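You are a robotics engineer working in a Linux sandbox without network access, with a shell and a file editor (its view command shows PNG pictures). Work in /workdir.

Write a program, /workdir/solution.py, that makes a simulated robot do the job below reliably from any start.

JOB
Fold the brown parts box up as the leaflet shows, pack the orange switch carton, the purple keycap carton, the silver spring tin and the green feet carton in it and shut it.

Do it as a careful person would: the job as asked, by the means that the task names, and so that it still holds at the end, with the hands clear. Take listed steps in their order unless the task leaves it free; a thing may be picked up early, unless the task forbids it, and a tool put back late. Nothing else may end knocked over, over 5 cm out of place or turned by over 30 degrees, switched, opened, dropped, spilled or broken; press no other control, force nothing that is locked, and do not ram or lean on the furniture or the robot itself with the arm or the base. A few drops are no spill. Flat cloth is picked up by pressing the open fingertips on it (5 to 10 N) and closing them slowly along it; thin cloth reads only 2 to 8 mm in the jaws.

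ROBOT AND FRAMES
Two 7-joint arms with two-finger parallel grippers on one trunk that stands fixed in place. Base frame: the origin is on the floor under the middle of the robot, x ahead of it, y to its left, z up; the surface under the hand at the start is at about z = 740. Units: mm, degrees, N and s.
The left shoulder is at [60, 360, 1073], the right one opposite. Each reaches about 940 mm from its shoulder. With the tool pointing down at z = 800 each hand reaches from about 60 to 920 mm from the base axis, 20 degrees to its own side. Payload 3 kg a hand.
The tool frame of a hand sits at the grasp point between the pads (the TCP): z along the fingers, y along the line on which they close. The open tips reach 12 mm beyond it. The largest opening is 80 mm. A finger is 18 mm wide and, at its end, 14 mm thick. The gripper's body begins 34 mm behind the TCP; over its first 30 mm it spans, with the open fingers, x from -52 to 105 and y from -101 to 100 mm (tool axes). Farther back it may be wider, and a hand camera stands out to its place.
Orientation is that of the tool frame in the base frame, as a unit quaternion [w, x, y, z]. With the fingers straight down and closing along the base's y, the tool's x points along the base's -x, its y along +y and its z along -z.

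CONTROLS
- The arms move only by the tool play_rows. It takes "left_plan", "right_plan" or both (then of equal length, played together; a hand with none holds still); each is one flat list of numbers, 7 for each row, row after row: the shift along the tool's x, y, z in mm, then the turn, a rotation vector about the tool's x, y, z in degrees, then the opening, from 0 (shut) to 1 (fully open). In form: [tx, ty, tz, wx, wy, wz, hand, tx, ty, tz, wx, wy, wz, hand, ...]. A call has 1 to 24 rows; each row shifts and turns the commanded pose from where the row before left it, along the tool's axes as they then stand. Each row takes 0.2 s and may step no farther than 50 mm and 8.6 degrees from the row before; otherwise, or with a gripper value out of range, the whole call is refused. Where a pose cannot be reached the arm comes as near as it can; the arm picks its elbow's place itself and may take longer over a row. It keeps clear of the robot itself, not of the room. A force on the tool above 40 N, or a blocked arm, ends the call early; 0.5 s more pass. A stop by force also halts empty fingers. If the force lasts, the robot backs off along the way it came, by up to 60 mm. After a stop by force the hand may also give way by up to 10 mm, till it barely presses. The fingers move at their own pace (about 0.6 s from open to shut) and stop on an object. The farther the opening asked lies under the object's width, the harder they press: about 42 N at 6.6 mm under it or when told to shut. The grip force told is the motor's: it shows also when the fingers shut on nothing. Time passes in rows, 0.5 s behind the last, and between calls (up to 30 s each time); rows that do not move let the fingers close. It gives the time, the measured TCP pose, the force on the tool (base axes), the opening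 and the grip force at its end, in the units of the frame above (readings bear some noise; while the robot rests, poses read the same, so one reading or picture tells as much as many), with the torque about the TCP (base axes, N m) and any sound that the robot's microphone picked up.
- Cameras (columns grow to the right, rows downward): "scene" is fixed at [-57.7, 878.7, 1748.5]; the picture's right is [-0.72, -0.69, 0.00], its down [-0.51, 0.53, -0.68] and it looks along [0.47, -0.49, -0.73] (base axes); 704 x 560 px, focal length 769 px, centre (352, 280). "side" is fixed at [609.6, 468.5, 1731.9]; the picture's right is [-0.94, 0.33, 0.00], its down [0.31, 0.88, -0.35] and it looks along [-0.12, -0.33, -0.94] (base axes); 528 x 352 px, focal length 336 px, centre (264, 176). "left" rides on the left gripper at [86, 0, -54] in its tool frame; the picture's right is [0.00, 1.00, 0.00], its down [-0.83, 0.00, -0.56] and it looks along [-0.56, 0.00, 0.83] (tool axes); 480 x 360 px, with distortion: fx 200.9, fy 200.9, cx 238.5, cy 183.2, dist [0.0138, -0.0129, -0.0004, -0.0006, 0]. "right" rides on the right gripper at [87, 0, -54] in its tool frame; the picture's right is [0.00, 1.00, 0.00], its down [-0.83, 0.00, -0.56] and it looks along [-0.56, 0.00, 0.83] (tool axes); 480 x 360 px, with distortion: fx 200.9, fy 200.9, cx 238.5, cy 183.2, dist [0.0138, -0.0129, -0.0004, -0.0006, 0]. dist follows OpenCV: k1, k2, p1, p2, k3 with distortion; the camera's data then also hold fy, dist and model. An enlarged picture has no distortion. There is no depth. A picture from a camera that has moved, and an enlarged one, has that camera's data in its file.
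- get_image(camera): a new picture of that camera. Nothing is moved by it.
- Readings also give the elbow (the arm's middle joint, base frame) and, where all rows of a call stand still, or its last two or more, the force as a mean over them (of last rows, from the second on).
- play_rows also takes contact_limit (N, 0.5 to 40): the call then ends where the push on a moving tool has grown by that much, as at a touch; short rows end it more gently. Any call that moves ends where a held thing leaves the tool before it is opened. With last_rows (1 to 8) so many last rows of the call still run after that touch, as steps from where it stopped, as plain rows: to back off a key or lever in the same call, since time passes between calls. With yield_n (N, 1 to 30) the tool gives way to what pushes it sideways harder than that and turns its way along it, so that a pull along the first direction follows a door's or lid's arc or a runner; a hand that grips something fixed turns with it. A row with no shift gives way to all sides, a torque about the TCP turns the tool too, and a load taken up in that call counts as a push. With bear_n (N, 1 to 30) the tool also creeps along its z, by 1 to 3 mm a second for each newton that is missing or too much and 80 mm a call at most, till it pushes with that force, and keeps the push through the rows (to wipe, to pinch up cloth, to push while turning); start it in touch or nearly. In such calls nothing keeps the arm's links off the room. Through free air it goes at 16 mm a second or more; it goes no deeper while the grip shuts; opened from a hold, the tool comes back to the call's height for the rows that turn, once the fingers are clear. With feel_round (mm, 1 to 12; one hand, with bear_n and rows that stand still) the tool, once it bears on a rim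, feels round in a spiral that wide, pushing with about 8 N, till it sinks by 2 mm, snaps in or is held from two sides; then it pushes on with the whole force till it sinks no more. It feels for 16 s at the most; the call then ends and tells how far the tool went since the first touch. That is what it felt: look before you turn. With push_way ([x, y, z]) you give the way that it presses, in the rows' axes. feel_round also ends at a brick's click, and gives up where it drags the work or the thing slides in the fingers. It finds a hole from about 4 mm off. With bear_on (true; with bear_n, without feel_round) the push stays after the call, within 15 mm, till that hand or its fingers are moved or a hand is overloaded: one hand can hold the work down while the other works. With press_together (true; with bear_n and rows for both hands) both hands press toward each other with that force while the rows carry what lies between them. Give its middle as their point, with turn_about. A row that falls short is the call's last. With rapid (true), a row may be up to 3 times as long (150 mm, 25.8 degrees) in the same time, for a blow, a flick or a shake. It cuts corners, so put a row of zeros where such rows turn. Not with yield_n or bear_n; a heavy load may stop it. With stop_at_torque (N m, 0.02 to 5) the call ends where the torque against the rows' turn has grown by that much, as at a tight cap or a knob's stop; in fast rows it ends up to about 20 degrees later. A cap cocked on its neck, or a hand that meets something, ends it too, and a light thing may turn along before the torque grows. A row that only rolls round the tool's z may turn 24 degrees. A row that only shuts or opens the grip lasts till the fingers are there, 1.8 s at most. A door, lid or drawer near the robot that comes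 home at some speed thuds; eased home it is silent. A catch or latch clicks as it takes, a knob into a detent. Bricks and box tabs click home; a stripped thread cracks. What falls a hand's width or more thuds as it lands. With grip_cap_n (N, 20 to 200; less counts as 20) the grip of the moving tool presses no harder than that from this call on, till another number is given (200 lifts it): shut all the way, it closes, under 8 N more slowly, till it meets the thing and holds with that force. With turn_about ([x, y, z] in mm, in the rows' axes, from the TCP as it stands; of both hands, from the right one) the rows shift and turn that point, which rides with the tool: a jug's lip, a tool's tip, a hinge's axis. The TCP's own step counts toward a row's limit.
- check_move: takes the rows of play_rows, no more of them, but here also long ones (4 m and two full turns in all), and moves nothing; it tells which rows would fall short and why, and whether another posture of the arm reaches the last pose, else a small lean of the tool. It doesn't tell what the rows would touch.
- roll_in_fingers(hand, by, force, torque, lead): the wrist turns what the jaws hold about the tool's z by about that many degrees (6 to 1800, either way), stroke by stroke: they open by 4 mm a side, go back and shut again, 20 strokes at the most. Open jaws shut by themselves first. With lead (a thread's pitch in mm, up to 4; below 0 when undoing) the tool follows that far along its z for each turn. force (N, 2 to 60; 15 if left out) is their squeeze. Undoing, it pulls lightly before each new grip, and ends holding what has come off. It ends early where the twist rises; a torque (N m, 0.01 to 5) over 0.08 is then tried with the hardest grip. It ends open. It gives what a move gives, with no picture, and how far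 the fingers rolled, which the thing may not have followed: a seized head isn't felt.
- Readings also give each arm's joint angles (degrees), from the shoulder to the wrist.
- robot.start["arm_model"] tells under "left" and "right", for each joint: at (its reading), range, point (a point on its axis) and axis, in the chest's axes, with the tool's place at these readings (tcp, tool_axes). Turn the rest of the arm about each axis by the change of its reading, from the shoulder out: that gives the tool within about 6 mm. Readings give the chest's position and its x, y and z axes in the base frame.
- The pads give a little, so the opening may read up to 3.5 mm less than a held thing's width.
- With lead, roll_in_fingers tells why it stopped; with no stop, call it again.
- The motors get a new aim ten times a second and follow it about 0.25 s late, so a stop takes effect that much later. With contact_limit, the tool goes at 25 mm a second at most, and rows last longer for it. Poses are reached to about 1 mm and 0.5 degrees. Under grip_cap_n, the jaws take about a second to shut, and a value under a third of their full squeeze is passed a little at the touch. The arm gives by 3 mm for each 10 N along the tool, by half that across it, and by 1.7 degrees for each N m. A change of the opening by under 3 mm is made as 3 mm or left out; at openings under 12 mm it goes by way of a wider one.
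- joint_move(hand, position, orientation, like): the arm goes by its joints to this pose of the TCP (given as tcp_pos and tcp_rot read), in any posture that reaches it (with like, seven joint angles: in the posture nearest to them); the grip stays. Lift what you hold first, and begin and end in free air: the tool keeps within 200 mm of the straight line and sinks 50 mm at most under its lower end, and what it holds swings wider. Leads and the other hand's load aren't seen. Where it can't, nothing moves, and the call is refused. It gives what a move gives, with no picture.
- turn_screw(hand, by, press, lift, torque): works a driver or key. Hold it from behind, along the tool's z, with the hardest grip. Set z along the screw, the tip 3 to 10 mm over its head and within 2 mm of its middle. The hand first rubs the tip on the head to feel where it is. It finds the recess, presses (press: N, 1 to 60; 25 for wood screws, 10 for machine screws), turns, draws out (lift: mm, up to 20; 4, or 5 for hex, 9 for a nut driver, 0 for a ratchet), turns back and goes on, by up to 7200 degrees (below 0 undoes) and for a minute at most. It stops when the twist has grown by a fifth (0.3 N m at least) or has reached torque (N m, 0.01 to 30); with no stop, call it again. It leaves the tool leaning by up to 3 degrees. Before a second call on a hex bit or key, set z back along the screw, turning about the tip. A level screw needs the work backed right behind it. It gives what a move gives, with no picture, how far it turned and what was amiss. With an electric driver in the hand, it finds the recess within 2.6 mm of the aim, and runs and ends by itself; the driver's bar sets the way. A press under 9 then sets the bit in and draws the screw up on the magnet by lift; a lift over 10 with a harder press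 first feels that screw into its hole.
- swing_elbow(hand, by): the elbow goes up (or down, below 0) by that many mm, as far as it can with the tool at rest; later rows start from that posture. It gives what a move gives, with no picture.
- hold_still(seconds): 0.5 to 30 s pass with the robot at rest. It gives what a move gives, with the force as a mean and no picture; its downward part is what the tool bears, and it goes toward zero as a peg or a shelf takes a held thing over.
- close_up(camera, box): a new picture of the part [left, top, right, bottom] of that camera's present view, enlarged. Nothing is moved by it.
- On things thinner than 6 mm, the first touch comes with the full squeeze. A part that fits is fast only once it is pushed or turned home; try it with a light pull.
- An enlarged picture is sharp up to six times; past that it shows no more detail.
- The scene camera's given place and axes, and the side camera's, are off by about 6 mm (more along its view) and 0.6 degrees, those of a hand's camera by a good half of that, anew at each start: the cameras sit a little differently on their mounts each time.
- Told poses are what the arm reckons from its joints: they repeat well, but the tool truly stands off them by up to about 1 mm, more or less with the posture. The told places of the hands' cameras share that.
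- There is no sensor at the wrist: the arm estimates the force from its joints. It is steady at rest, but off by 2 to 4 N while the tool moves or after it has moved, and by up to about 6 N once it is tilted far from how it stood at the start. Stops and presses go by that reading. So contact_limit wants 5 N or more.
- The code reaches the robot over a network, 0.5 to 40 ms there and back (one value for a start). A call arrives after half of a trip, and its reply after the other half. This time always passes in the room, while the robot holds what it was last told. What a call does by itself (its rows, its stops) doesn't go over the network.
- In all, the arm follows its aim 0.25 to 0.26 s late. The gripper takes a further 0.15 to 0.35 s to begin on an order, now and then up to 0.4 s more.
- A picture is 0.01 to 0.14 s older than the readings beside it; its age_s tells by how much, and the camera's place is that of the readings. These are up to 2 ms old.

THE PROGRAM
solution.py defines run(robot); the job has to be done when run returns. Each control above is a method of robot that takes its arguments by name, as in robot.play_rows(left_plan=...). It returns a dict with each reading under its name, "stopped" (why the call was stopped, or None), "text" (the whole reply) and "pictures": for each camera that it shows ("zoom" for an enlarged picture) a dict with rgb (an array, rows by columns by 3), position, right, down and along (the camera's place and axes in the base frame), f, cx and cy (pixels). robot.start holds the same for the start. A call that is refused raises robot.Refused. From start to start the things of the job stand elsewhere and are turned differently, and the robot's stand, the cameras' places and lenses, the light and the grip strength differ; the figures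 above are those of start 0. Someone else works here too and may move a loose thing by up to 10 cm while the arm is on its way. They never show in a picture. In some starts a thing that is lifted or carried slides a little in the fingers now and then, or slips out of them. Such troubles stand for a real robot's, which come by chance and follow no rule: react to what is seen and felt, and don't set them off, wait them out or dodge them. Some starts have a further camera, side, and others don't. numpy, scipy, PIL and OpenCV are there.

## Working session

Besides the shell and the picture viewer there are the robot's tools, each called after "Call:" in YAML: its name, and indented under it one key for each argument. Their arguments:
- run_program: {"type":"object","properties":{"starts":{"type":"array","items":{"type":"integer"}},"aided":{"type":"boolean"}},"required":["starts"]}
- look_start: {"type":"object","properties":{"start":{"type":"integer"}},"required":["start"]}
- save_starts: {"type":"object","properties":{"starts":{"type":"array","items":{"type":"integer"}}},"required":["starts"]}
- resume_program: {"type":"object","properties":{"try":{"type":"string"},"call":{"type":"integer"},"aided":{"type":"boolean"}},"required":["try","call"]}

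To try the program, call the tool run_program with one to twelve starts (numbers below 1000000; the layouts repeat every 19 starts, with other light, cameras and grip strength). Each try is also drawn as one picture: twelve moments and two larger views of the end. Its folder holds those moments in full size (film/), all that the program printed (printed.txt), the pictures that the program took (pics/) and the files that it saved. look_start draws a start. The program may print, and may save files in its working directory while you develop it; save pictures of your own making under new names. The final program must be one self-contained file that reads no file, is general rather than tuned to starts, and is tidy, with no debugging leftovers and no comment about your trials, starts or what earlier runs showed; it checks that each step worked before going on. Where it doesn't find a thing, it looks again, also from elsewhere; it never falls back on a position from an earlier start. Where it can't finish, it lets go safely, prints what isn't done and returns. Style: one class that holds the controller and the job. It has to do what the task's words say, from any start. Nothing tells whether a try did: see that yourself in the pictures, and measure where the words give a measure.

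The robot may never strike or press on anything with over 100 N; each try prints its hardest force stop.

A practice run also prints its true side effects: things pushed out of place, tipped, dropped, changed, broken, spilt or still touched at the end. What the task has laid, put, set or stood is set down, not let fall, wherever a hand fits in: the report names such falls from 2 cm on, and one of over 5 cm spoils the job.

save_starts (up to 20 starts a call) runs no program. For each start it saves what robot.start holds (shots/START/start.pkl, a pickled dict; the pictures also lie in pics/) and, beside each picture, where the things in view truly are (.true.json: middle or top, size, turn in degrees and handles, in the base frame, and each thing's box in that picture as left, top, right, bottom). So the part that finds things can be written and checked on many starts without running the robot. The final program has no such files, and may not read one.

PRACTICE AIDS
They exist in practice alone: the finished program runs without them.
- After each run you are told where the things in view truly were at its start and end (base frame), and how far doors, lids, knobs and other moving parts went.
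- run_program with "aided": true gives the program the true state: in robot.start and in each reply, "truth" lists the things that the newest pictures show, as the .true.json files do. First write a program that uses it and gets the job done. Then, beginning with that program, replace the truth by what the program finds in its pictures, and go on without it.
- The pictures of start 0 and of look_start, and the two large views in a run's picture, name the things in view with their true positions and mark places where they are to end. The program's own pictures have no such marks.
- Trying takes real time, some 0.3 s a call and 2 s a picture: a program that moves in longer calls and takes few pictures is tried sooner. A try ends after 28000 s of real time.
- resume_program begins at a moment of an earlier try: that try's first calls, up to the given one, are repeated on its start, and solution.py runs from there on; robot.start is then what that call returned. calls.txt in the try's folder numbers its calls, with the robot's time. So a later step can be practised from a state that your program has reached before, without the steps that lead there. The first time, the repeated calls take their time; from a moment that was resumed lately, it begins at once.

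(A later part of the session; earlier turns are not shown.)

```bash
cd /workdir; cat src/e_fold.py
```

```text
    def regroup(self):
        """Let go and bring each arm to its own side in its plain posture."""
        self.let_go()
        for hand in HANDS:
            with suppress(Setback):
                self.settle(hand, self.aside(hand))

    # ---------------------------------------------------------------- holding and moving the box

    @staticmethod
    def reach(hand, pose):
        """How far the wrist is from the shoulder in a base-frame pose; the arm is straight at 719."""
        along = pose[1][:, 2]
        back = vec(60, 360 * HANDS[hand], 1073) - pose[0] + WRIST * along
        return np.hypot(np.linalg.norm(np.cross(back, along)) - 88, back @ along)

    def strain(self, hand, pose, nearest=250):
        """How near a base-frame pose comes to the limits of the arm; over 0 it is hardly within them."""
        reach = self.reach(hand, pose)
        return max(reach - 700, nearest - reach, 3 * (abs(self.wrist(hand, pose)[2]) - 155))

    def pin(self, hand, pose):
        self.approach(hand, pose)
        self.move(hand, [shifted(pose, 4 * Z)])
        free = self.force(hand)[2]
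        self.move(hand, [shifted(pose, -0.5 * Z)], 1)
        self.move(hand, [shifted(pose, -9 * Z)], 2)
        push = max(self.force(hand)[2] - free, 10)
        self.nudge(hand, -Z * np.clip(9 * (23 / push - 1), 0, 5), step=2)

    def unpin(self, hand, height=88):
        self.nudge(hand, (self.lag(hand)[2] + 5) * Z, step=3)
        self.rise(hand, height)

    @staticmethod
    def on_side(s, tilt, y=0, lean=0, camera=270):
        """The pose that pinches the side wall at s, which stands at the angle `tilt`."""
        out, up = 25 * circle(tilt)
        return tip((s * (96.5 + out), y, CARD / 2 + up), rot(Y, s * (90 - tilt)) @ tool(camera, 90, lean), 0)

    @staticmethod
    def on_front(camera=0):
        return tip((0, -58.2, 27), tool(camera), 0)

    def pinch(self, hand, pose, thickness=CARD, opening=48, press=0):
        """Come down along the fingers round a wall, grip it and press it down by `press`."""
        back = shifted(pose, -35 * pose[1][:, 2], opening)
        self.approach(hand, back)
        self.move(hand, [back, shifted(pose, 0, opening)], 25)
        self.move(hand, [pose])
        if not max(0.6, thickness - 4) < self.width(hand) < thickness + 4:
            raise Setback('the fingers missed the card')
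        if press:
            self.move(hand, [shifted(pose, -press * Z)], 1.5)

    def unpinch(self, hand, opening=40, press=0):
        if press:
            self.nudge(hand, press * Z)
        self.nudge(hand, opening=opening)
        self.nudge(hand, -40 * self.aim[hand][1][:, 2])
        self.rise(hand)

    def is_at(self, place):
        return np.abs(self.box[:2] - place[:2]).max() < 15 and abs(wrap(self.box[2] - place[2])) < 6

    def slide(self, place, grips, thickness):
        """Slide the box toward a place by the (hand, pose) that gets it farthest, clear of leaflet and tray."""
        middle = vec(0, 45, 0)
        a, b = self.at(middle), self.at(middle, place)
        stations = []
        for t in np.linspace(0, 1, 31):
            yaw = self.box[2] + t * wrap(place[2] - self.box[2])
            box = vec(*(a + (b - a) * t - rot(Z, yaw) @ middle)[:2], yaw)
            corners = np.vstack(self.panels(box, self.angle))
            dodge = vec(min(0, self.leaflet - corners[:, 0].max()), max(0, self.tray + 12 - corners[:, 1].min()), 0)
            stations.append(box + dodge * min(1, 6 * t))

        def within_reach(grip):
            hand, pose = grip
            return list(itertools.takewhile(lambda box: self.strain(hand, self.to_base(pose, box)) < 0, stations))

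        hand, pose = grip = max(grips, key=lambda grip: len(within_reach(grip)))
        way = within_reach(grip)
        if len(way) < 2:
            raise Impasse('the box is out of reach')
        self.stand_aside(other(hand))
        self.pinch(hand, pose, thickness)
        self.play({hand: [self.to_base(shifted(pose, 3 * Z), box) for box in way]}, 15)
        self.box = way[-1]
        self.unpinch(hand, press=-3)

    def slide_by_side(self, place):
        sides = [(name, s) for name, s in (('left', -1), ('right', 1)) if self.angle[f'{name} side'] > 60]
        self.slide(place, [(hand, self.on_side(s, self.angle[f'{name} side'], camera=camera))
                           for name, s in sides for hand in (name, other(name)) for camera in (270, 90)], CARD)

    def slide_by_front(self, place):
        self.slide(place, [(hand, self.on_front(camera)) for hand in ('right', 'left') for camera in (0, 180)], 10)

    # ---------------------------------------------------------------- folding

    def stand_up(self, names):
        """Raise and crease one of these flat panels, with the hands in the roles that give them most room."""
        role = next((role for role in self.roles(names) if self.can_play(self.rehearsal(role))), None)
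        if role is None:
            raise Impasse(f'the arms cannot get at the {" or the ".join(names)}')
        self.tried.append(role)
        holder = other(role.worker)
        self.stand_aside(holder)
        self.hover(role.worker, self.waiting(role), 130)
        if self.angle[role.name] < 28:
            self.pin(holder, self.pinning(role, 68))
            self.angle[role.name] = 42
            self.lift_edge(role)
            self.unpin(holder, 30)
        self.pin(holder, self.pinning(role, 30))
        self.angle[role.name] = 81 if 'side' in role.name else 90
        self.crease(role)
        self.unpin(holder)

    def roles(self, names):
        """The ways to raise these panels, the best first. The holder can only slant while nothing stands."""
        stances = [(0, 0)]
        if max(self.angle.values()) < 60:
            stances += [(slant, y) for slant in (60, -60) for y in (0, 35, -35)]
        roles = [Role(name, worker, camera, slant, y if 'side' in name else 182) for name in names
                 for worker in HANDS for camera in (270, 90) for slant, y in stances]
        roles = [role for role in roles if not role.slant or abs(self.pinning(role, 68)[0][1]) < 40]
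        return sorted(roles, key=self.room, reverse=True)

    def rehearsal(self, role):
        """The chief poses of raising a panel in order, each with its hand."""
        worker, holder = role.worker, other(role.worker)
        moves = [(holder, self.to_box(self.aside(holder))), (worker, shifted(self.waiting(role), 118 * Z))]
        if self.angle[role.name] < 28:
            clear = shifted(self.on_edge(role, role.length + 45, 0), 76 * Z)
            moves += [(holder, shifted(self.pinning(role, 68), 70 * Z)), (holder, self.pinning(role, 68)),
                      (worker, clear), (worker, self.on_edge(role, role.length + 6, 0)),
                      (worker, self.on_edge(role, 0, 45, 6, 44)), (worker, clear)]
        return moves + [(holder, self.pinning(role, 30)), (worker, shifted(self.beside(role, 10), 56 * Z)),
                        (worker, self.beside(role)), (worker, self.on_face(role, 160)),
                        (worker, shifted(self.on_face(role, 75), 40 * Z))]

    def room(self, role):
        """How well a role suits: arms apart and well within their limits, a free table, not tried in vain."""
        moves = [(hand, self.to_base(pose)) for hand, pose in self.rehearsal(role)]
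        last = dict(moves[:-1])
        arms = [np.linspace((60, 360 * side), (last[hand][0] - WRIST * last[hand][1][:, 2])[:2], 20)
                for hand, side in HANDS.items()]
        apart = np.linalg.norm(arms[0][:, None] - arms[1], axis=2).min()
        strain = max(self.strain(hand, pose, 330) for hand, pose in moves)
        landing = self.at(self.on_edge(role, role.length + 60, 0)[0])
        crowded = max(0, self.edge + 10 - landing[0], self.tray + 15 - landing[1], landing[0] + 60 - self.leaflet)
        repeats = sum(1 + (tried[:2] == role[:2]) + (tried == role) for tried in self.tried if tried.name == role.name)
        cramped = 3 * max(0, 50 - apart) + 3 * max(0, strain) + 0.1 * max(strain, -100) + 10 * crowded
        skew = 0.3 * abs(role.slant) + 0.3 * abs(role.y) + 0.1 * abs(self.wrist(*moves[1])[2])
        return apart + 2 * self.angle[role.name] - cramped - skew - 25 * repeats

    def waiting(self, role):
        camera = role.camera if self.angle[role.name] < 28 else role.outward
        return tip((role.sign * 195, role.y, 0), tool(camera), OPEN)

    @staticmethod
    def pinning(role, x):
        """The pose in which the holder's fingertips touch the flat card, x from its middle on the far side."""
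        away = role.outward + 180 + role.slant
        y = min(role.y, 170) if x < 50 else role.y
        x, lean = (62, 21) if role.slant else (x, 15)
        spot = vec(-role.sign * x, y + 42 * heading(away)[1], CARD + 8.5 * circle(lean)[1])
        return tip(spot, tool(away, away, lean), 48)

    @staticmethod
    def on_edge(role, out, up, lean=2.5, opening=OPEN):
        """The pose in which the worker's outer pad is so far out from the panel's crease and so high."""
        spot = role.crease + vec(role.sign * out, 0, up)
        return pad(spot, tool(role.camera, role.outward, lean), opening, role.outward)

    @staticmethod
    def on_face(role, angle):
        """The pose in which the worker's shut fingers push on the outside of the panel at this angle."""
        out, (c, n) = heading(role.outward), circle(angle)
        spot = role.crease + vec(0, 4, CARD / 2) + (37 if 'side' in role.name else 31) * (c * out + n * Z)
        return against(spot, n * out - c * Z, tool(role.outward, role.outward, 15))

    @staticmethod
    def beside(role, off=0):
        """The pose in which the worker's shut fingers stand just under the edge of the half-raised panel."""
        spot = role.crease + vec(role.sign * (role.length + 2 + off), 4, CARD / 2 + 0.4 * role.length)
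        return against(spot, heading(role.outward), tool(role.outward, role.outward, 15))

    def lift_edge(self, role):
        """Press a pad against the edge of a flat panel and carry the edge up round its crease, twice."""
        hand, s, length, at = role.worker, role.sign, role.length, partial(self.on_edge, role)

        def arc(radius, angles, **how):
            return [at(radius * circle(a)[0], table + radius * circle(a)[1], **how) for a in angles]

        self.hover(hand, at(length + 45, 0))
        self.move(hand, [at(length + 6, 15), at(length + 6, 5)])
        self.move(hand, [at(length + 6, -1.5)], 1)
        table = self.lag(hand)[2] - 1.5
        radius = length - 4.5
        self.move(hand, [at(length + 6, table - 1), at(radius, table - 1)], 1)
        radius -= np.clip(1.3 * (4.8 - s * self.lag(hand)[0]), 0, 4)
        self.move(hand, [at(radius, table + up) for up in (-1, -1, 1, 3)] + arc(radius, range(8, 41, 4)), 5)
        narrow = {'lean': 6, 'opening': 44}
        self.move(hand, [at(length + 7, 30)] + [at(length + 7, up, **narrow) for up in (30, 30, 8)], 8)
        radius = length - 5.5
        self.move(hand, [at(length + 6, table + 3, **narrow)], 3)
        for _ in range(4):
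            self.move(hand, [at(radius, table + 3, **narrow)], 2)
            if s * self.lag(hand)[0] > 1.2:
                break
            self.box[:2] = self.at(-2 * s * X)[:2]
        self.move(hand, arc(radius, range(8, 81, 4), **narrow), 3)
        self.wait(4)
        self.move(hand, arc(radius + 3, (70, 60, 50), **narrow) + [at(length + 5, 0.7 * length, **narrow)], 8)
        self.hover(hand, at(length + 45, 0, opening=0))

    def crease(self, role):
        """Push a raised panel well past upright and hold it there, so that it springs back to upright."""
        hand, peak = role.worker, 140 if 'side' in role.name else 154
        self.hover(hand, self.beside(role, 10))
        self.move(hand, [shifted(self.beside(role, 10), 25 * Z), self.beside(role)])
        self.move(hand, [self.on_face(role, angle) for angle in np.linspace(38, peak, 16)], 6)
        self.wait(7)
        self.move(hand, [self.on_face(role, angle) for angle in np.linspace(peak, 75, 10)], 10)
        self.rise(hand)

    def fold_ears(self, side):
        """Pinch each ear of a side and turn it in round its crease, while the other hand holds the other side."""
        s, holder = -HANDS[side], other(side)
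        c, n = circle(83)
        up, inward = vec(s * c, 0, n), vec(-s * n, 0, c)

        def at(t, angle, opening=0, back=0):
            along = t * Y * circle(angle)[0] + inward * circle(angle)[1]
            R = np.column_stack([-along, np.cross(up, along), -up])
            return tip(vec(s * 96.5, t * 58, CARD / 2) + 39 * along + (32 + back) * up, R, opening)

        self.pinch(holder, self.on_side(-s, 77), press=3)
        for t, name in ((-1, f'{side} front ear'), (1, f'{side} back ear')):
            start = self.angle[name]
            if start < 65:
                self.pinch(side, at(t, start), opening=32)
                self.angle[name] = 85
                self.move(side, [at(t, a) for a in np.linspace(start, 145, 19)[1:]])
                self.wait(8)
                self.move(side, [at(t, a) for a in np.linspace(145, 85, 9)[1:]])
                self.unpinch(side, 28)
        self.unpinch(holder, press=3)

    def start_front_wall(self):
        """Tip the box over its front crease for a while, so that the front wall stands up a little after.

        The hand bears down over that crease and drags it on, so the box rolls over even if it turns in the fingers.
        """
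        grip = shifted(self.on_side(1, 88, y=-44, lean=30), 7 * Z)
        crease = PANELS['front wall'][1]

        def tipped(angle, push=1):
            by = np.interp(angle, (30, 59), (0, 14)) * Y + np.interp(angle, (3, 15, 45, 59), (0, 6, 6, 3)) * Z
            return crease + rot(X, angle) @ (grip[0] - crease) - push * by, rot(X, angle) @ grip[1], 0

        self.pinch('right', grip)
        self.angle['front wall'] = 30
        self.move('right', [tipped(angle) for angle in np.linspace(5, 59, 12)])
        self.wait(8)
        self.move('right', [tipped(angle, 0) for angle in np.linspace(54, 0, 10)])
        self.unpinch('right')

    @staticmethod
    def astride(y, z, opening, lean=0):
        """The pose with a finger on each side of the front wall and the inner pad's end at (y, z)."""
        return pad((50, y, z), tool(0, 270, lean), opening, 90)

    def rolling(self, total, wall, off=0, opening=None):
        """The pose in which a pad bears on the inner wall when the three front creases add up to `total`."""
        def way(angle):
            return circle(180 - angle)

        radius = np.interp(total, [28, 60, 100, 130, 160, 190, 215, 270], [26, 33, 36, 32, 31, 34, 39, 41])
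        lean, normal = np.interp(total, [190, 250], [25, 0]), -way(total + 90)
        y, z = (vec(-61.5, 1.5) + 49.3 * way(wall) + 6.7 * way((wall + total) / 2) + radius * way(total)
                + normal * (off + 1.5 + max(0, -13.5 * circle(lean) @ normal)))
        return self.astride(y, z, opening or (48 if total < 190 else min(48, (y + 65) / circle(lean)[0])), lean)

    def way_to_roll(self):
        """The poses that lead to where rolling begins, and the front wall's angle and the creases' total there.

        An inner wall that already hangs over would drag the ears along, so then the outer finger first stands it up.
        """
        wall, hook = self.angle['front wall'], self.angle['wall top'] + self.angle['inner wall']
        if wall + hook < 55:
            return [self.astride(y, 32, 48, 25) for y in (-180, -160)], 28, 28
        if hook < 88:
            return [self.rolling(wall + hook, wall, off, 68) for off in (25, 12, 3)], wall, wall + hook
        out, up = 49.3 * circle(wall)
        spots = [(-69.5 - out, up - 10, OPEN)] + [(-64.5, 38, opening) for opening in range(80, 47, -4)]
        return [pad((50, y, z), tool(0, 270, 25), opening, 270) for y, z, opening in spots], 89, 190

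    def lock_front_wall(self):
        """Roll front wall, wall top and inner wall over the ears with one finger, then press the tabs home."""
        entry, wall, bent = self.way_to_roll()
        totals = np.arange(max(bent, 40), 246, 5)
        upright = np.clip(bent + 2 * (89 - wall), bent + 10, max(200, bent + 20))
        walls = 89 - (89 - wall) * np.clip((upright - totals) / (upright - bent), 0, 1) ** 1.35
        self.pinch('left', self.on_side(-1, 88, y=10, lean=30), press=3)
        self.approach('right', entry[0], 88 if bent < 55 else 100)
        self.angle.update(LOCKED)
        self.move('right', entry, 45 if bent < 55 else 10)
        self.move('right', list(map(self.rolling, totals, walls)), 5, may_lose=True)
        if any(self.press_tabs() for _ in range(3)):
            self.locked = LOCKED
            self.move('right', [self.astride(-44, 14, 28)], 4, may_lose=True)
        else:
            self.move('right', [self.rolling(total, 89, 12, OPEN) for total in range(245, 184, -15)], 8, may_lose=True)
        self.unpinch('left', press=3)
        self.hover('left', self.to_box(self.lookout('left')))
        self.rise('right')

    def press_tabs(self):
        """Squeeze the double wall upright, ease the grip so that the pads can slide, and bear down on its top.

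        The hand rises while it squeezes, which keeps the tabs from digging into the floor.
        """
        self.clicks = 0
        self.move('right', [self.astride(-40, 11, 26)] * 4, 3, may_lose=True)
        for z in range(12, 28, 3):
            self.move('right', [self.astride(-58, z, 0)] * 5, 3, may_lose=True)
            if self.width('right') < 11:
                break
        else:
            return False
        self.wait(1)
        eased = max(0, min(self.width('right'), 9.4) - 1.3)
        self.nudge('right', opening=eased, may_lose=True)
        self.move('right', [shifted(self.astride(-58, 4, 0), 0, eased)], 1.5, may_lose=True)
        for _ in range(8):
            self.nudge('right', -2 * Z, step=1, may_lose=True)
            if self.force('right')[2] > 26:
                break
        return self.clicks > 0

    @staticmethod
    def on_lid(back, lid, along=113):
        """The point so far along the lid when back wall and lid are folded by these angles."""
        return vec(0, *(vec(61.5, 1.5) + 49 * circle(back) + along * circle(back + lid)))

    def crease_flap(self):
        """Tip the box so that the flap is in the air, take it between the fingers and turn it over."""
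        grip, nose = self.on_front(), vec(0, -63, 0)

        def tipped(t, point):
            return nose + rot(X, 50 * t) @ (point - nose) + 75 * min(1, 1.3 * t) * Z

        def carry(t):
            return tipped(t, grip[0]), rot(X, 50 * t) @ grip[1], 0

        def bite(t, lid, flap, opening=0, back=0, span=161):
            crease = tipped(t, vec(-45, 61.5, 1.5)) + span * vec(0, *circle(lid))
            return tip(crease + (24 + back) * vec(0, *circle(flap)), tool(180, 90, 90 - flap), opening)

        lid = 47.5 + self.angle['back wall'] + 0.7 * self.angle['lid']
        flap = 47 + sum(self.angle[name] for name in ('back wall', 'lid', 'lid flap'))
        self.stand_aside('left')
        self.pinch('right', grip, 10, 40)
        self.angle.update({'back wall': 11, 'lid': 7, 'lid flap': 60})
        self.move('right', [carry(t) for t in np.linspace(0, 1, 12)[1:]], 20)
        way = np.linspace(1, 0, 14)[1:]
        self.hover('left', bite(1, lid, flap, OPEN, 70, 162), 330)
        self.move('left', [bite(1, lid, flap, OPEN, back, 162) for back in (70, 0)], 20)
        self.move('left', [bite(1, lid, flap, span=162)])
        if self.width('left') < 0.6:
            self.move('left', [bite(1, lid, flap, OPEN, back, 162) for back in (0, 0, 0, 70)])
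            self.stand_aside('left')
            self.move('right', [carry(t) for t in way], 20)
            raise Setback('the fingers missed the flap')
        self.play({'right': [self.to_base(carry(t)) for t in way],
                   'left': [self.to_base(bite(t, 62 + (lid - 62) * t, 90 + (flap - 90) * t)) for t in way]}, 48)
        self.wait(4)
        self.move('left', [bite(0, a, np.interp(a, [8, 25], [115, 90])) for a in np.linspace(58, 8, 14)])
        self.wait(5)
        self.move('left', [bite(0, a, np.interp(a, [8, 16], [115, 80])) for a in np.linspace(9, 16, 6)])
        self.unpinch('left')
        self.unpinch('right')

    def seat_tabs(self):
        """Press on the inner edge of the wall top over both tabs, which every grip on that wall draws up a little."""
        self.stand_aside('left')
        self.pin('right', tip((0, -50.5, 51), tool(270), OPEN))
        self.wait(3)
        if self.lag('right')[2] < 6:
            raise Setback('the fingers missed the wall top')
        self.angle.update({'wall top': 90, 'inner wall': 89.5})
        self.unpin('right')

    def fold(self):
        def standing(*names, least):
            return lambda: all(self.angle[name] > least for name in names)

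        def bring(place, slide):
            self.achieve('slide the box into place', lambda: self.is_at(place), lambda: slide(place))

        sides = ['left side', 'right side']
        place = vec(min(max(490, self.edge + 175), self.leaflet - 265), max(200, self.tray + 180), -90)
        self.achieve('raise a side', lambda: max(self.angle[name] for name in sides) > 70,
                     lambda: self.stand_up(sides), 6)
        for name in sides:
            bring(place, self.slide_by_side)
            self.achieve(f'raise the {name}', standing(name, least=70), lambda: self.stand_up([name]))
        for side in HANDS:
            bring(place, self.slide_by_side)
            self.achieve(f'fold the {side} ears in', standing(f'{side} front ear', f'{side} back ear', least=64),
                         lambda: self.fold_ears(side))
        self.achieve('start the front wall', standing('front wall', least=22), self.start_front_wall)
        bring(place, self.slide_by_side)
        self.achieve('lock the front wall', lambda: self.locked, self.lock_front_wall)
        for name in ('left lid wing', 'right lid wing'):
            bring(vec(max(455, self.edge + 85), max(180, self.tray + 175), -90), self.slide_by_front)
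            self.achieve(f'raise the {name}', standing(name, least=84), lambda: self.stand_up([name]))
        bring(vec(max(500, self.edge + 140), max(150, self.tray + 135), -25), self.slide_by_front)
        self.achieve('crease the flap', standing('lid flap', least=40), self.crease_flap)
        self.achieve('seat the tabs', standing('wall top', least=85), self.seat_tabs)
```

```bash
cd /workdir; cat src/d_watch.py src/f_pack.py src/g_shut.py
```

```text
    # ---------------------------------------------------------------- keeping track of the box

    def lookout(self, hand, middle=None, camera=90, toward=90, lean=15, offset=(0, 190)):
        """A pose high on the hand's own side from which its camera sees the box; given for the left hand."""
        side = HANDS[hand]
        x, y = np.clip(self.at((0, 45, 0))[:2] if middle is None else middle, (420, 60), (620, 330))
        return vec(x + offset[0], y + side * offset[1], TABLE + 230), tool(side * camera, side * toward, lean), OPEN

    def look(self, **how):
        self.travel({hand: self.lookout(hand, **how) for hand in HANDS}, 130)
        return [self.photograph(hand) for hand in HANDS]

    def aside(self, hand):
        return self.lookout(hand, (450, 220), offset=(0, 370))

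    def stand_aside(self, hand):
        self.travel({hand: self.aside(hand)}, 130)

    def survey(self):
        """Look for the flat blank from one place after another."""
        for middle in ((520, 200), (520, 200), (460, 60), (600, 330), (600, 60), (460, 330)):
            try:
                return self.measure_blank(middle)
            except Setback as why:
                print(f'looking for the blank: {why}')
                self.regroup()
        raise Impasse('the flat blank was not found')

    def measure_blank(self, middle):
        """Find the blank, and from it the errors of the cameras' mounts and the free part of the table."""
        self.mount = {hand: np.zeros(6) for hand in HANDS}
        self.box = self.search_box(self.look(middle=middle))
        self.settle_arms()
        views = (self.look() + self.look(camera=180, toward=60, lean=25, offset=(-30, 140))
                 + self.look(camera=0, toward=130, lean=30, offset=(20, 140)))
        values, tally = self.fit(views, lambda values: self.panels(values, self.angle),
                                 [*self.box, *np.zeros(12)], [20, 20, 5, *[4, 4, 4, 0.5, 0.5, 0.5] * 2],
                                 reaches=(14, 9, 6, 4, 3, 3), mounts=True)
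        if (tally[:, 0] <= 0.6 * tally[:, 1] + 20).any():
            raise Setback('its outline was not made out')
        self.box = values[:3]
        self.measure_table(views)
        self.travel({hand: self.lookout(hand) for hand in HANDS}, 130)
        self.settle_arms()

    def map_table(self, views):
        """The axes of a grid on the table, and which of its cells beside the box are seen, are taken, are blue."""
        xs, ys = np.arange(150, 1000, 5), np.arange(-400, 520, 5)
        spots = block(xs, ys, [TABLE]).reshape(len(xs), len(ys), 3)
        known, taken, blue = np.zeros((3, *spots.shape[:2]), bool)
        for view in views:
            rgb = self.sample(view, view['rgb'], spots) / self.white[view['hand']]
            warmth = (rgb[..., 0] - rgb[..., 2]) / (rgb.sum(-1) + 0.05)
            own = cv2.dilate(self.silhouette(view, self.panels(self.box, self.angle)), np.ones((9, 9), np.uint8))
            seen = self.visible(view, spots) & (self.sample(view, own, spots) == 0)
            known |= seen
            taken |= seen & ((np.abs(warmth) > 0.08) | (rgb.max(-1) < 0.35))
            blue |= seen & (warmth < -0.15) & (rgb[..., 2] > 0.2)
        return xs, ys, known, binary_opening(taken, np.ones((3, 3))), binary_opening(blue, np.ones((3, 3)))

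    def measure_table(self, views):
        """Where the table's front edge is, and how near the leaflet and the tray come."""
        xs, ys, _, taken, blue = self.map_table(views)
        across = (taken & ~blue)[:, (ys > 40) & (ys < 400)].T
        self.edge = np.percentile([xs[row & (xs < 480)].max(initial=150) for row in across], 75)
        self.leaflet = np.percentile([xs[row & (xs > self.edge + 400)].min(initial=1000) for row in across], 15) - 25
        i, j = np.nonzero(blue & (xs[:, None] > self.edge) & (xs[:, None] < self.leaflet) & (ys < 200))
        tray = np.column_stack([xs[i], ys[j]])
        self.tray = tray[:, 1].max(initial=-100)
        self.tray_middle = np.median(tray, 0) if len(tray) else vec(520, -170)

    def free_spot(self, views, near, on_tray):
        """A spot with bare table or tray all round it, handy for the right arm and not far from `near`."""
        xs, ys, known, taken, blue = self.map_table(views)
        x, y = np.meshgrid(xs, ys, indexing='ij')
        room = 5 * distance_transform_edt((blue if on_tray else known & ~taken) & (x > self.edge) & (x < self.leaflet))
        handy = (self.bearing('right', (x, y))[0] > 440) & (x < 700) & (y > -300) & (y < self.box[1])
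        best = np.argmax(40 * handy + np.minimum(room, 90) - 0.05 * np.hypot(x - near[0], y - near[1]))
        return vec(x.flat[best], y.flat[best], TABLE)

    def read_box(self, views, unsure):
        """Fit the box with the `unsure` angles as expected and as searched for; keep the better fit if it is good."""
        self.box = self.fit_box(views, (15, 15, 6), (16, 10, 6, 3))[0]
        expected = dict(self.angle)
        fits = [(*self.fit_box(views, reaches=(5, 3, 3)), expected, -20)]
        for name in unsure:
            self.angle[name] = min(range(0, 121, 5), key=lambda a: self.mismatch(views, {name: a})
                                   + abs(a - expected[name]))
        fits.append((*self.fit_box(views, reaches=(5, 3, 3)), self.angle, 0))
        box, refined, (found, sought), angle, _ = max(fits, key=lambda fit: 2 * fit[2][0] - fit[2][1] + fit[4])
        good = found > 0.7 * sought + 40
        self.box, self.angle = box, {**angle, **refined} if good else expected
        return good

    def inspect(self, worked=()):
        """Look at the box from both sides and update its place and its angles, above all those just worked on."""
        loose = [name for name in CREASES if name not in self.locked]
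        for middle in (None, None, (520, 200), (460, 60), (600, 330)):
            try:
                views = self.look(middle=middle)
                for attempt, unsure in enumerate((worked, worked, loose)):
                    if attempt == 1:
                        self.box = self.search_box(views)
                    if self.read_box(views, [name for name in unsure if name in loose]):
                        self.settle_arms()
                        return
            except Setback as why:
                print(f'looking at the box: {why}')
                self.regroup()
        raise Impasse('the box was lost from sight')

    def approach(self, hand, pose, height=88):
        """Go over a box-frame pose and, before a step first touches the box, make sure that it has not moved."""
        self.hover(hand, pose, height)
        if self.untouched:
            box, _, (found, sought) = self.fit_box([self.photograph(which) for which in HANDS], (2, 2, 0.7))
            if found < 0.4 * sought or np.linalg.norm(box - self.box) > 4.5:
                raise Setback('the box has moved')
            self.untouched = False

    def achieve(self, what, done, work, tries=4):
        """Repeat a step until the box is seen to be as `done` asks. The step notes the angles that it aims for."""
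        for _ in range(tries):
            if done():
                return
            before, self.untouched = dict(self.angle), True
            try:
                work()
            except Setback as why:
                print(f'{what}: {why}')
                self.let_go()
            self.inspect([name for name in CREASES if self.angle[name] != before[name]])
        if not done():
            raise Impasse(f'could not {what}')

    def let_go(self):
        """Open the fingers where they are and lift both hands clear, the left one first."""
        for hand in HANDS:
            wide = min(OPEN, self.width(hand) + 14) if self.locked else OPEN
            for by, opening in ((0, wide), (15, None), (70, None)):
                try:
                    if self.aim[hand][0][2] < TABLE + 225 or not by:
                        self.nudge(hand, by * Z, opening, step=10)
                except Setback as why:
                    print(f'while letting go: {why}')
            self.resync(hand)

    # ---------------------------------------------------------------- packing

    def look_down(self, spot, camera):
        self.travel({'right': (vec(*spot[:2], TABLE + 210) + 70 * heading(camera), tool(camera), OPEN)}, 130)
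        return self.photograph('right')

    def find_part(self, name):
        """Look for a part where it was last, on the tray, in the box and round about, till it is seen lying flat."""
        spots = [self.tray_middle, self.box[:2], (420, -60), (650, -60), (420, -300), (650, -300)]
        if name in self.seen:
            spots.insert(0, np.clip(self.seen[name][:2], (420, -300), (650, 170)))
        for spot in spots:
            views = [self.look_down(spot, camera) for camera in (180, 270)]
            place = self.search_part(views, name, vec(*spot))
            if place is not None and len(self.missed) < 2:
                return place
            views.append(self.look_down(spot, 360))
            pose = self.search_upset(views, name, vec(*spot))
            if pose:
                self.lay_out(name, views, *pose)
                raise Setback(f'the {name} first had to be laid out flat')
        raise Impasse(f'the {name} was not found')

    def best_grip(self, name, views, middle, R):
        """The grip from above on a part lying any way that best clears the box and the other parts."""
        places = {part: self.search_part(views, part, middle[:2]) for part in PARTS if part != name}
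        solids = self.panels(self.box, self.angle)
        solids += [top_face(part, *place) for part, place in places.items() if place is not None]
        edges = np.vstack([np.linspace(a, b, 40) for solid in solids for a, b in itertools.combinations(solid, 2)])
        spans = list(zip(R.T, PARTS[name].size))
        if not PARTS[name].hues:
            spans += [(heading(azimuth), PARTS[name].size[0]) for azimuth in range(0, 180, 20)]
        point = vec(*middle[:2], max(middle[2] - 3, body(name, middle, R)[:, 2].max() - 33, TABLE + 8))
        choices = []
        for (axis, span), margin in itertools.product(spans, (30, 18, 8)):
            camera = wrap(2 * np.degrees(np.arctan2(-axis[0], axis[1])), 540) / 2
            pose = tip(point, tool(camera), min(OPEN, span + margin))
            x, y, z = ((edges - pose[0]) @ pose[1]).T
            fingers = (np.abs(x) < 11) & (np.abs(y) < pose[2] / 2 + np.interp(z, (-34, TIP), (26, 15))) & (z < TIP)
            clashes = (fingers | (np.abs(x) < 22) & (np.abs(y) < 102) & (z < -34)).sum()
            repeats = sum(abs(pose[1][:, 1] @ missed[1][:, 1]) > 0.9 for missed in self.missed)
            awkward = 40 * axis[2] ** 2 + 40 / (pose[2] - span) + 2 * (span < 27)
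            choices.append((3 * clashes ** 0.5 + 3 * repeats + awkward, pose))
        return min(choices, key=lambda choice: choice[0])[1]

    def lower(self, pose, step=5):
        """Come down to a base-frame pose or till something is touched. Gives the height that is left."""
        self.play({'right': [pose]}, step, may_touch=True, contact_limit=9)
        return self.measured('right')[0][2] - pose[0][2]

    def release(self):
        self.nudge('right', opening=min(OPEN, self.width('right') + 8))
        self.rise('right', 100)

    def lay_out(self, name, views, middle, R):
        """Take a part that stands, leans or is hemmed in to a free spot, and lean it over there if it may stand."""
        tin = not PARTS[name].hues
        grip = self.best_grip(name, views, middle, R)
        spot = self.free_spot([*views, self.look_down(self.tray_middle, 270)], middle, on_tray=tin)
        self.seen[name] = middle
        self.missed.append(grip)
        self.travel({'right': grip}, 130)
        self.play({'right': [shifted(grip, 35 * Z)]})
        if self.lower(grip) > 7:
            raise Setback(f'the fingers cannot get round the {name}')
        self.nudge('right', opening=0)
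        if self.width('right') < 13:
            raise Setback(f'the fingers missed the {name}')
        self.missed, self.seen[name] = [], spot
        if self.width('right') < 27:
            down = tip(spot + 50 * Z, tool(315, 225, 42), 0)
        else:
            down = tip(spot + 7 * Z, tool(315, 135, 48 if tin or abs(R[2, 2]) < 0.7 else 0), 0)
        self.travel({'right': down}, grip[0][2] + 75 - TABLE)
        self.play({'right': [(vec(*down[0][:2], TABLE + 65), down[1], 0)]}, 25)
        self.lower(down, 4)
        self.nudge('right', opening=OPEN)
        self.nudge('right', -50 * down[1][:, 2], step=15)
        self.rise('right', 130)

    def pick(self, name):
        """Come down on a part, looking again on the way, and grip it. Gives the pose of the grip."""
        width = PARTS[name].size[1]
        self.seen[name] = place = self.find_part(name)
        camera = wrap(2 * (place[2] if PARTS[name].hues else self.box[2]), 540) / 2

        def grip(up=0.0, opening=width + 13):
            turn = wrap(2 * (place[2] - camera)) / 2 if PARTS[name].hues else 0
            return tip((*place[:2], place[3] + 9 + up), tool(camera + turn), opening)

        self.missed.append(grip())
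        for up in (85, 30):
            self.travel({'right': grip(up)}, 0)
            self.play({'right': [grip(up)]})
            seen = self.fit_part([self.photograph('right')], name, place)
            if seen is None and len(self.missed) == 1:
                raise Setback(f'the {name} has moved')
            place = place if seen is None else seen
        self.play({'right': [grip(30)]})
        if self.lower(grip()) > 3:
            raise Setback(f'the fingers cannot get round the {name}')
        self.play({'right': [grip(opening=0)]})
        if not self.holds(name):
            raise Setback(f'the fingers missed the {name}')
        self.missed = []
        return grip(opening=0)

    def holds(self, name):
        return -5 < self.width('right') - PARTS[name].size[1] < 2

    def set_down(self, name):
        """Take the held part over the front wall, at once down to where a fall does no harm, and into its place."""
        (x, y), turn = PARTS[name].place, PARTS[name].turn

        def at(y, up):
            return tip((x, y, CARD + 9 + up), tool(turn), 0)

        self.approach('right', at(-105, 60), 84)
        if not self.holds(name):
            raise Setback(f'the {name} has slipped')
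        self.move('right', [at(y - 12, 60), at(y, 58), at(y, 40)])
        left = self.lower(self.to_base(at(y, 6)))
        if left > 5:
            raise Setback(f'something is in the way of the {name}')
        if left < 1.5:
            self.move('right', [at(y, -1)], 2)
        self.release()

    def pack(self, name):
        self.packed.discard(name)
        self.stand_aside('left')
        grip = self.pick(name)
        try:
            self.set_down(name)
        except Setback:
            if self.width('right') > 13:
                self.travel({'right': grip}, 90)
                self.lower(shifted(grip, -5 * Z), 4)
                self.release()
            self.seen[name] = self.measured('right')[0]
            raise
        self.seen[name] = self.own_place(name)
        self.nudge('right', opening=OPEN)
        place = self.fit_part([self.photograph('right')], name, self.own_place(name))
        if place is not None:
            self.seen[name] = place
            self.packed.add(name)

    def own_place(self, name):
        return vec(*self.at((*PARTS[name].place, 0))[:2], self.box[2] + PARTS[name].turn, TABLE + CARD)

    def is_packed(self, name):
        return name in self.packed and np.linalg.norm(self.seen[name][:2] - self.own_place(name)[:2]) < 8

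    # ---------------------------------------------------------------- shutting

    def behind_lid(self, back, lid, along=55, lean=55, depth=3, opening=OPEN):
        """The pose in which the fingertips push on the outside of the lid, so far along it."""
        R, normal = tool(270, 90, lean), vec(0, *circle(back + lid - 90))
        clear = CARD / 2 - depth + max(0, 17.5 * R[:, 0] @ normal)
        return tip(self.on_lid(back, lid, along) - 22 * X + clear * normal, R, opening, x=8.75)

    def before_flap(self, lid, flap, off=1.5):
        """The pose in which the edge of a pad touches the outside of the flap, with the back wall up."""
        angle = 89.5 + lid + flap
        y, z = self.on_lid(89.5, lid)[1:] + 33 * circle(angle) + off * circle(angle - 90)
        return self.flap_finger(y, max(z, 62))

    @staticmethod
    def flap_finger(y, z):
        return pad((52, y, z), tool(0, 270, 30), 56, 270)

    def raise_lid(self):
        """Hold the front wall down and push back wall and lid over from behind, till the flap hangs over the box."""
        def on_wall(y, z):
            return tip((97, y, z), tool(270, 270, 45), OPEN, x=8.75)

        stations = np.array([(0, 0, 92, 45), (30, 10, 92, 50), (55, 14, 92, 55), (78, 16, 80, 55),
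                             (88, 24, 62, 55), (89, 40, 55, 55), (89, 52, 55, 55)])
        back, lid = self.angle['back wall'], self.angle['lid']
        way = [[np.interp(total, stations[:, :2].sum(1), column) for column in stations.T]
               for total in np.arange(141, min(back + lid, 135), -5)[::-1]]
        entry = self.behind_lid(back, lid, *way[0][2:], depth=-8, opening=32)
        entry = shifted(entry, Z * max(0, 24 - entry[0][2]))
        self.approach('right', on_wall(-58, 62), 130)
        self.move('right', [on_wall(-58, 62), on_wall(-58, 54)], 20)
        self.move('right', [on_wall(-58, 45)], 1.5)
        self.hover('left', shifted(entry, 80 * Y), 200)
        self.angle.update({'back wall': 89.5, 'lid': 90, 'lid flap': 90})
        self.move('left', [shifted(entry, 80 * Y)])
        self.move('left', [entry], 10)
        self.move('left', [self.behind_lid(*station, depth=2, opening=32) for station in way], 12)
        self.move('right', [on_wall(-58, 56), on_wall(-105, 58), on_wall(-140, 100)], 10)

    def shut(self):
        """Bring the lid down while a finger steers the flap in behind the front wall."""
        self.raise_lid()
        self.move('right', [self.flap_finger(-150, 140)])
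        self.move('left', [self.behind_lid(89.5, lid) for lid in (56, 60)], 6)
        self.move('right', [self.before_flap(61.5, 60, off) for off in (25, 6)], 15)
        self.move('right', [self.before_flap(61.5, flap) for flap in range(60, 121, 5)], 4)
        way = np.linspace(0, 1, 7)[1:]
        self.play({'right': [self.to_base(self.before_flap(61.5 + 9 * t, 120 - 3 * t)) for t in way],
                   'left': [self.to_base(self.behind_lid(89.5, 60 + 9 * t)) for t in way]}, 6)
        self.move('left', [self.behind_lid(89.5, lid, lean=lean) for lid, lean in ((72, 53), (74, 51))], 4)
        self.move('right', [self.flap_finger(*spot) for spot in ((-48, 62), (-62, 68), (-90, 110), (-160, 140))], 8)
        for lid, lean in ((80, 42), (84, 38), (88, 35), (90, 35)):
            self.move('left', [self.behind_lid(89.5, lid, lean=lean)], 4)
            if self.lag('left')[2] > 9:
                raise Setback('the flap did not go in')
        self.wait(8)
        self.nudge('left', 20 * Z, step=2)
        self.rise('left', 130)

    # ---------------------------------------------------------------- the job

    def is_shut(self):
        return self.angle['back wall'] > 80 and self.angle['back wall'] + self.angle['lid'] > 174

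    def steps(self):
        def checked(what, done, work, tries):
            return what, lambda: self.achieve(what, done, work, tries)

        return [('find the blank', self.survey), ('fold the box', self.fold),
                *(checked(f'pack the {name}', partial(self.is_packed, name), partial(self.pack, name), 10)
                  for name in PARTS),
                checked('shut the lid', self.is_shut, self.shut, 5)]

    def do_job(self):
        steps = self.steps()
        for k, (_, step) in enumerate(steps):
            try:
                step()
            except (Setback, Impasse, ValueError, cv2.error) as why:
                self.let_go()
                print(f'Stopped: {why}. Not done: {", ".join(what for what, _ in steps[k:])}.')
                return
        print('The box is folded, packed and shut.')


def run(robot):
    BoxPacker(robot).do_job()
```

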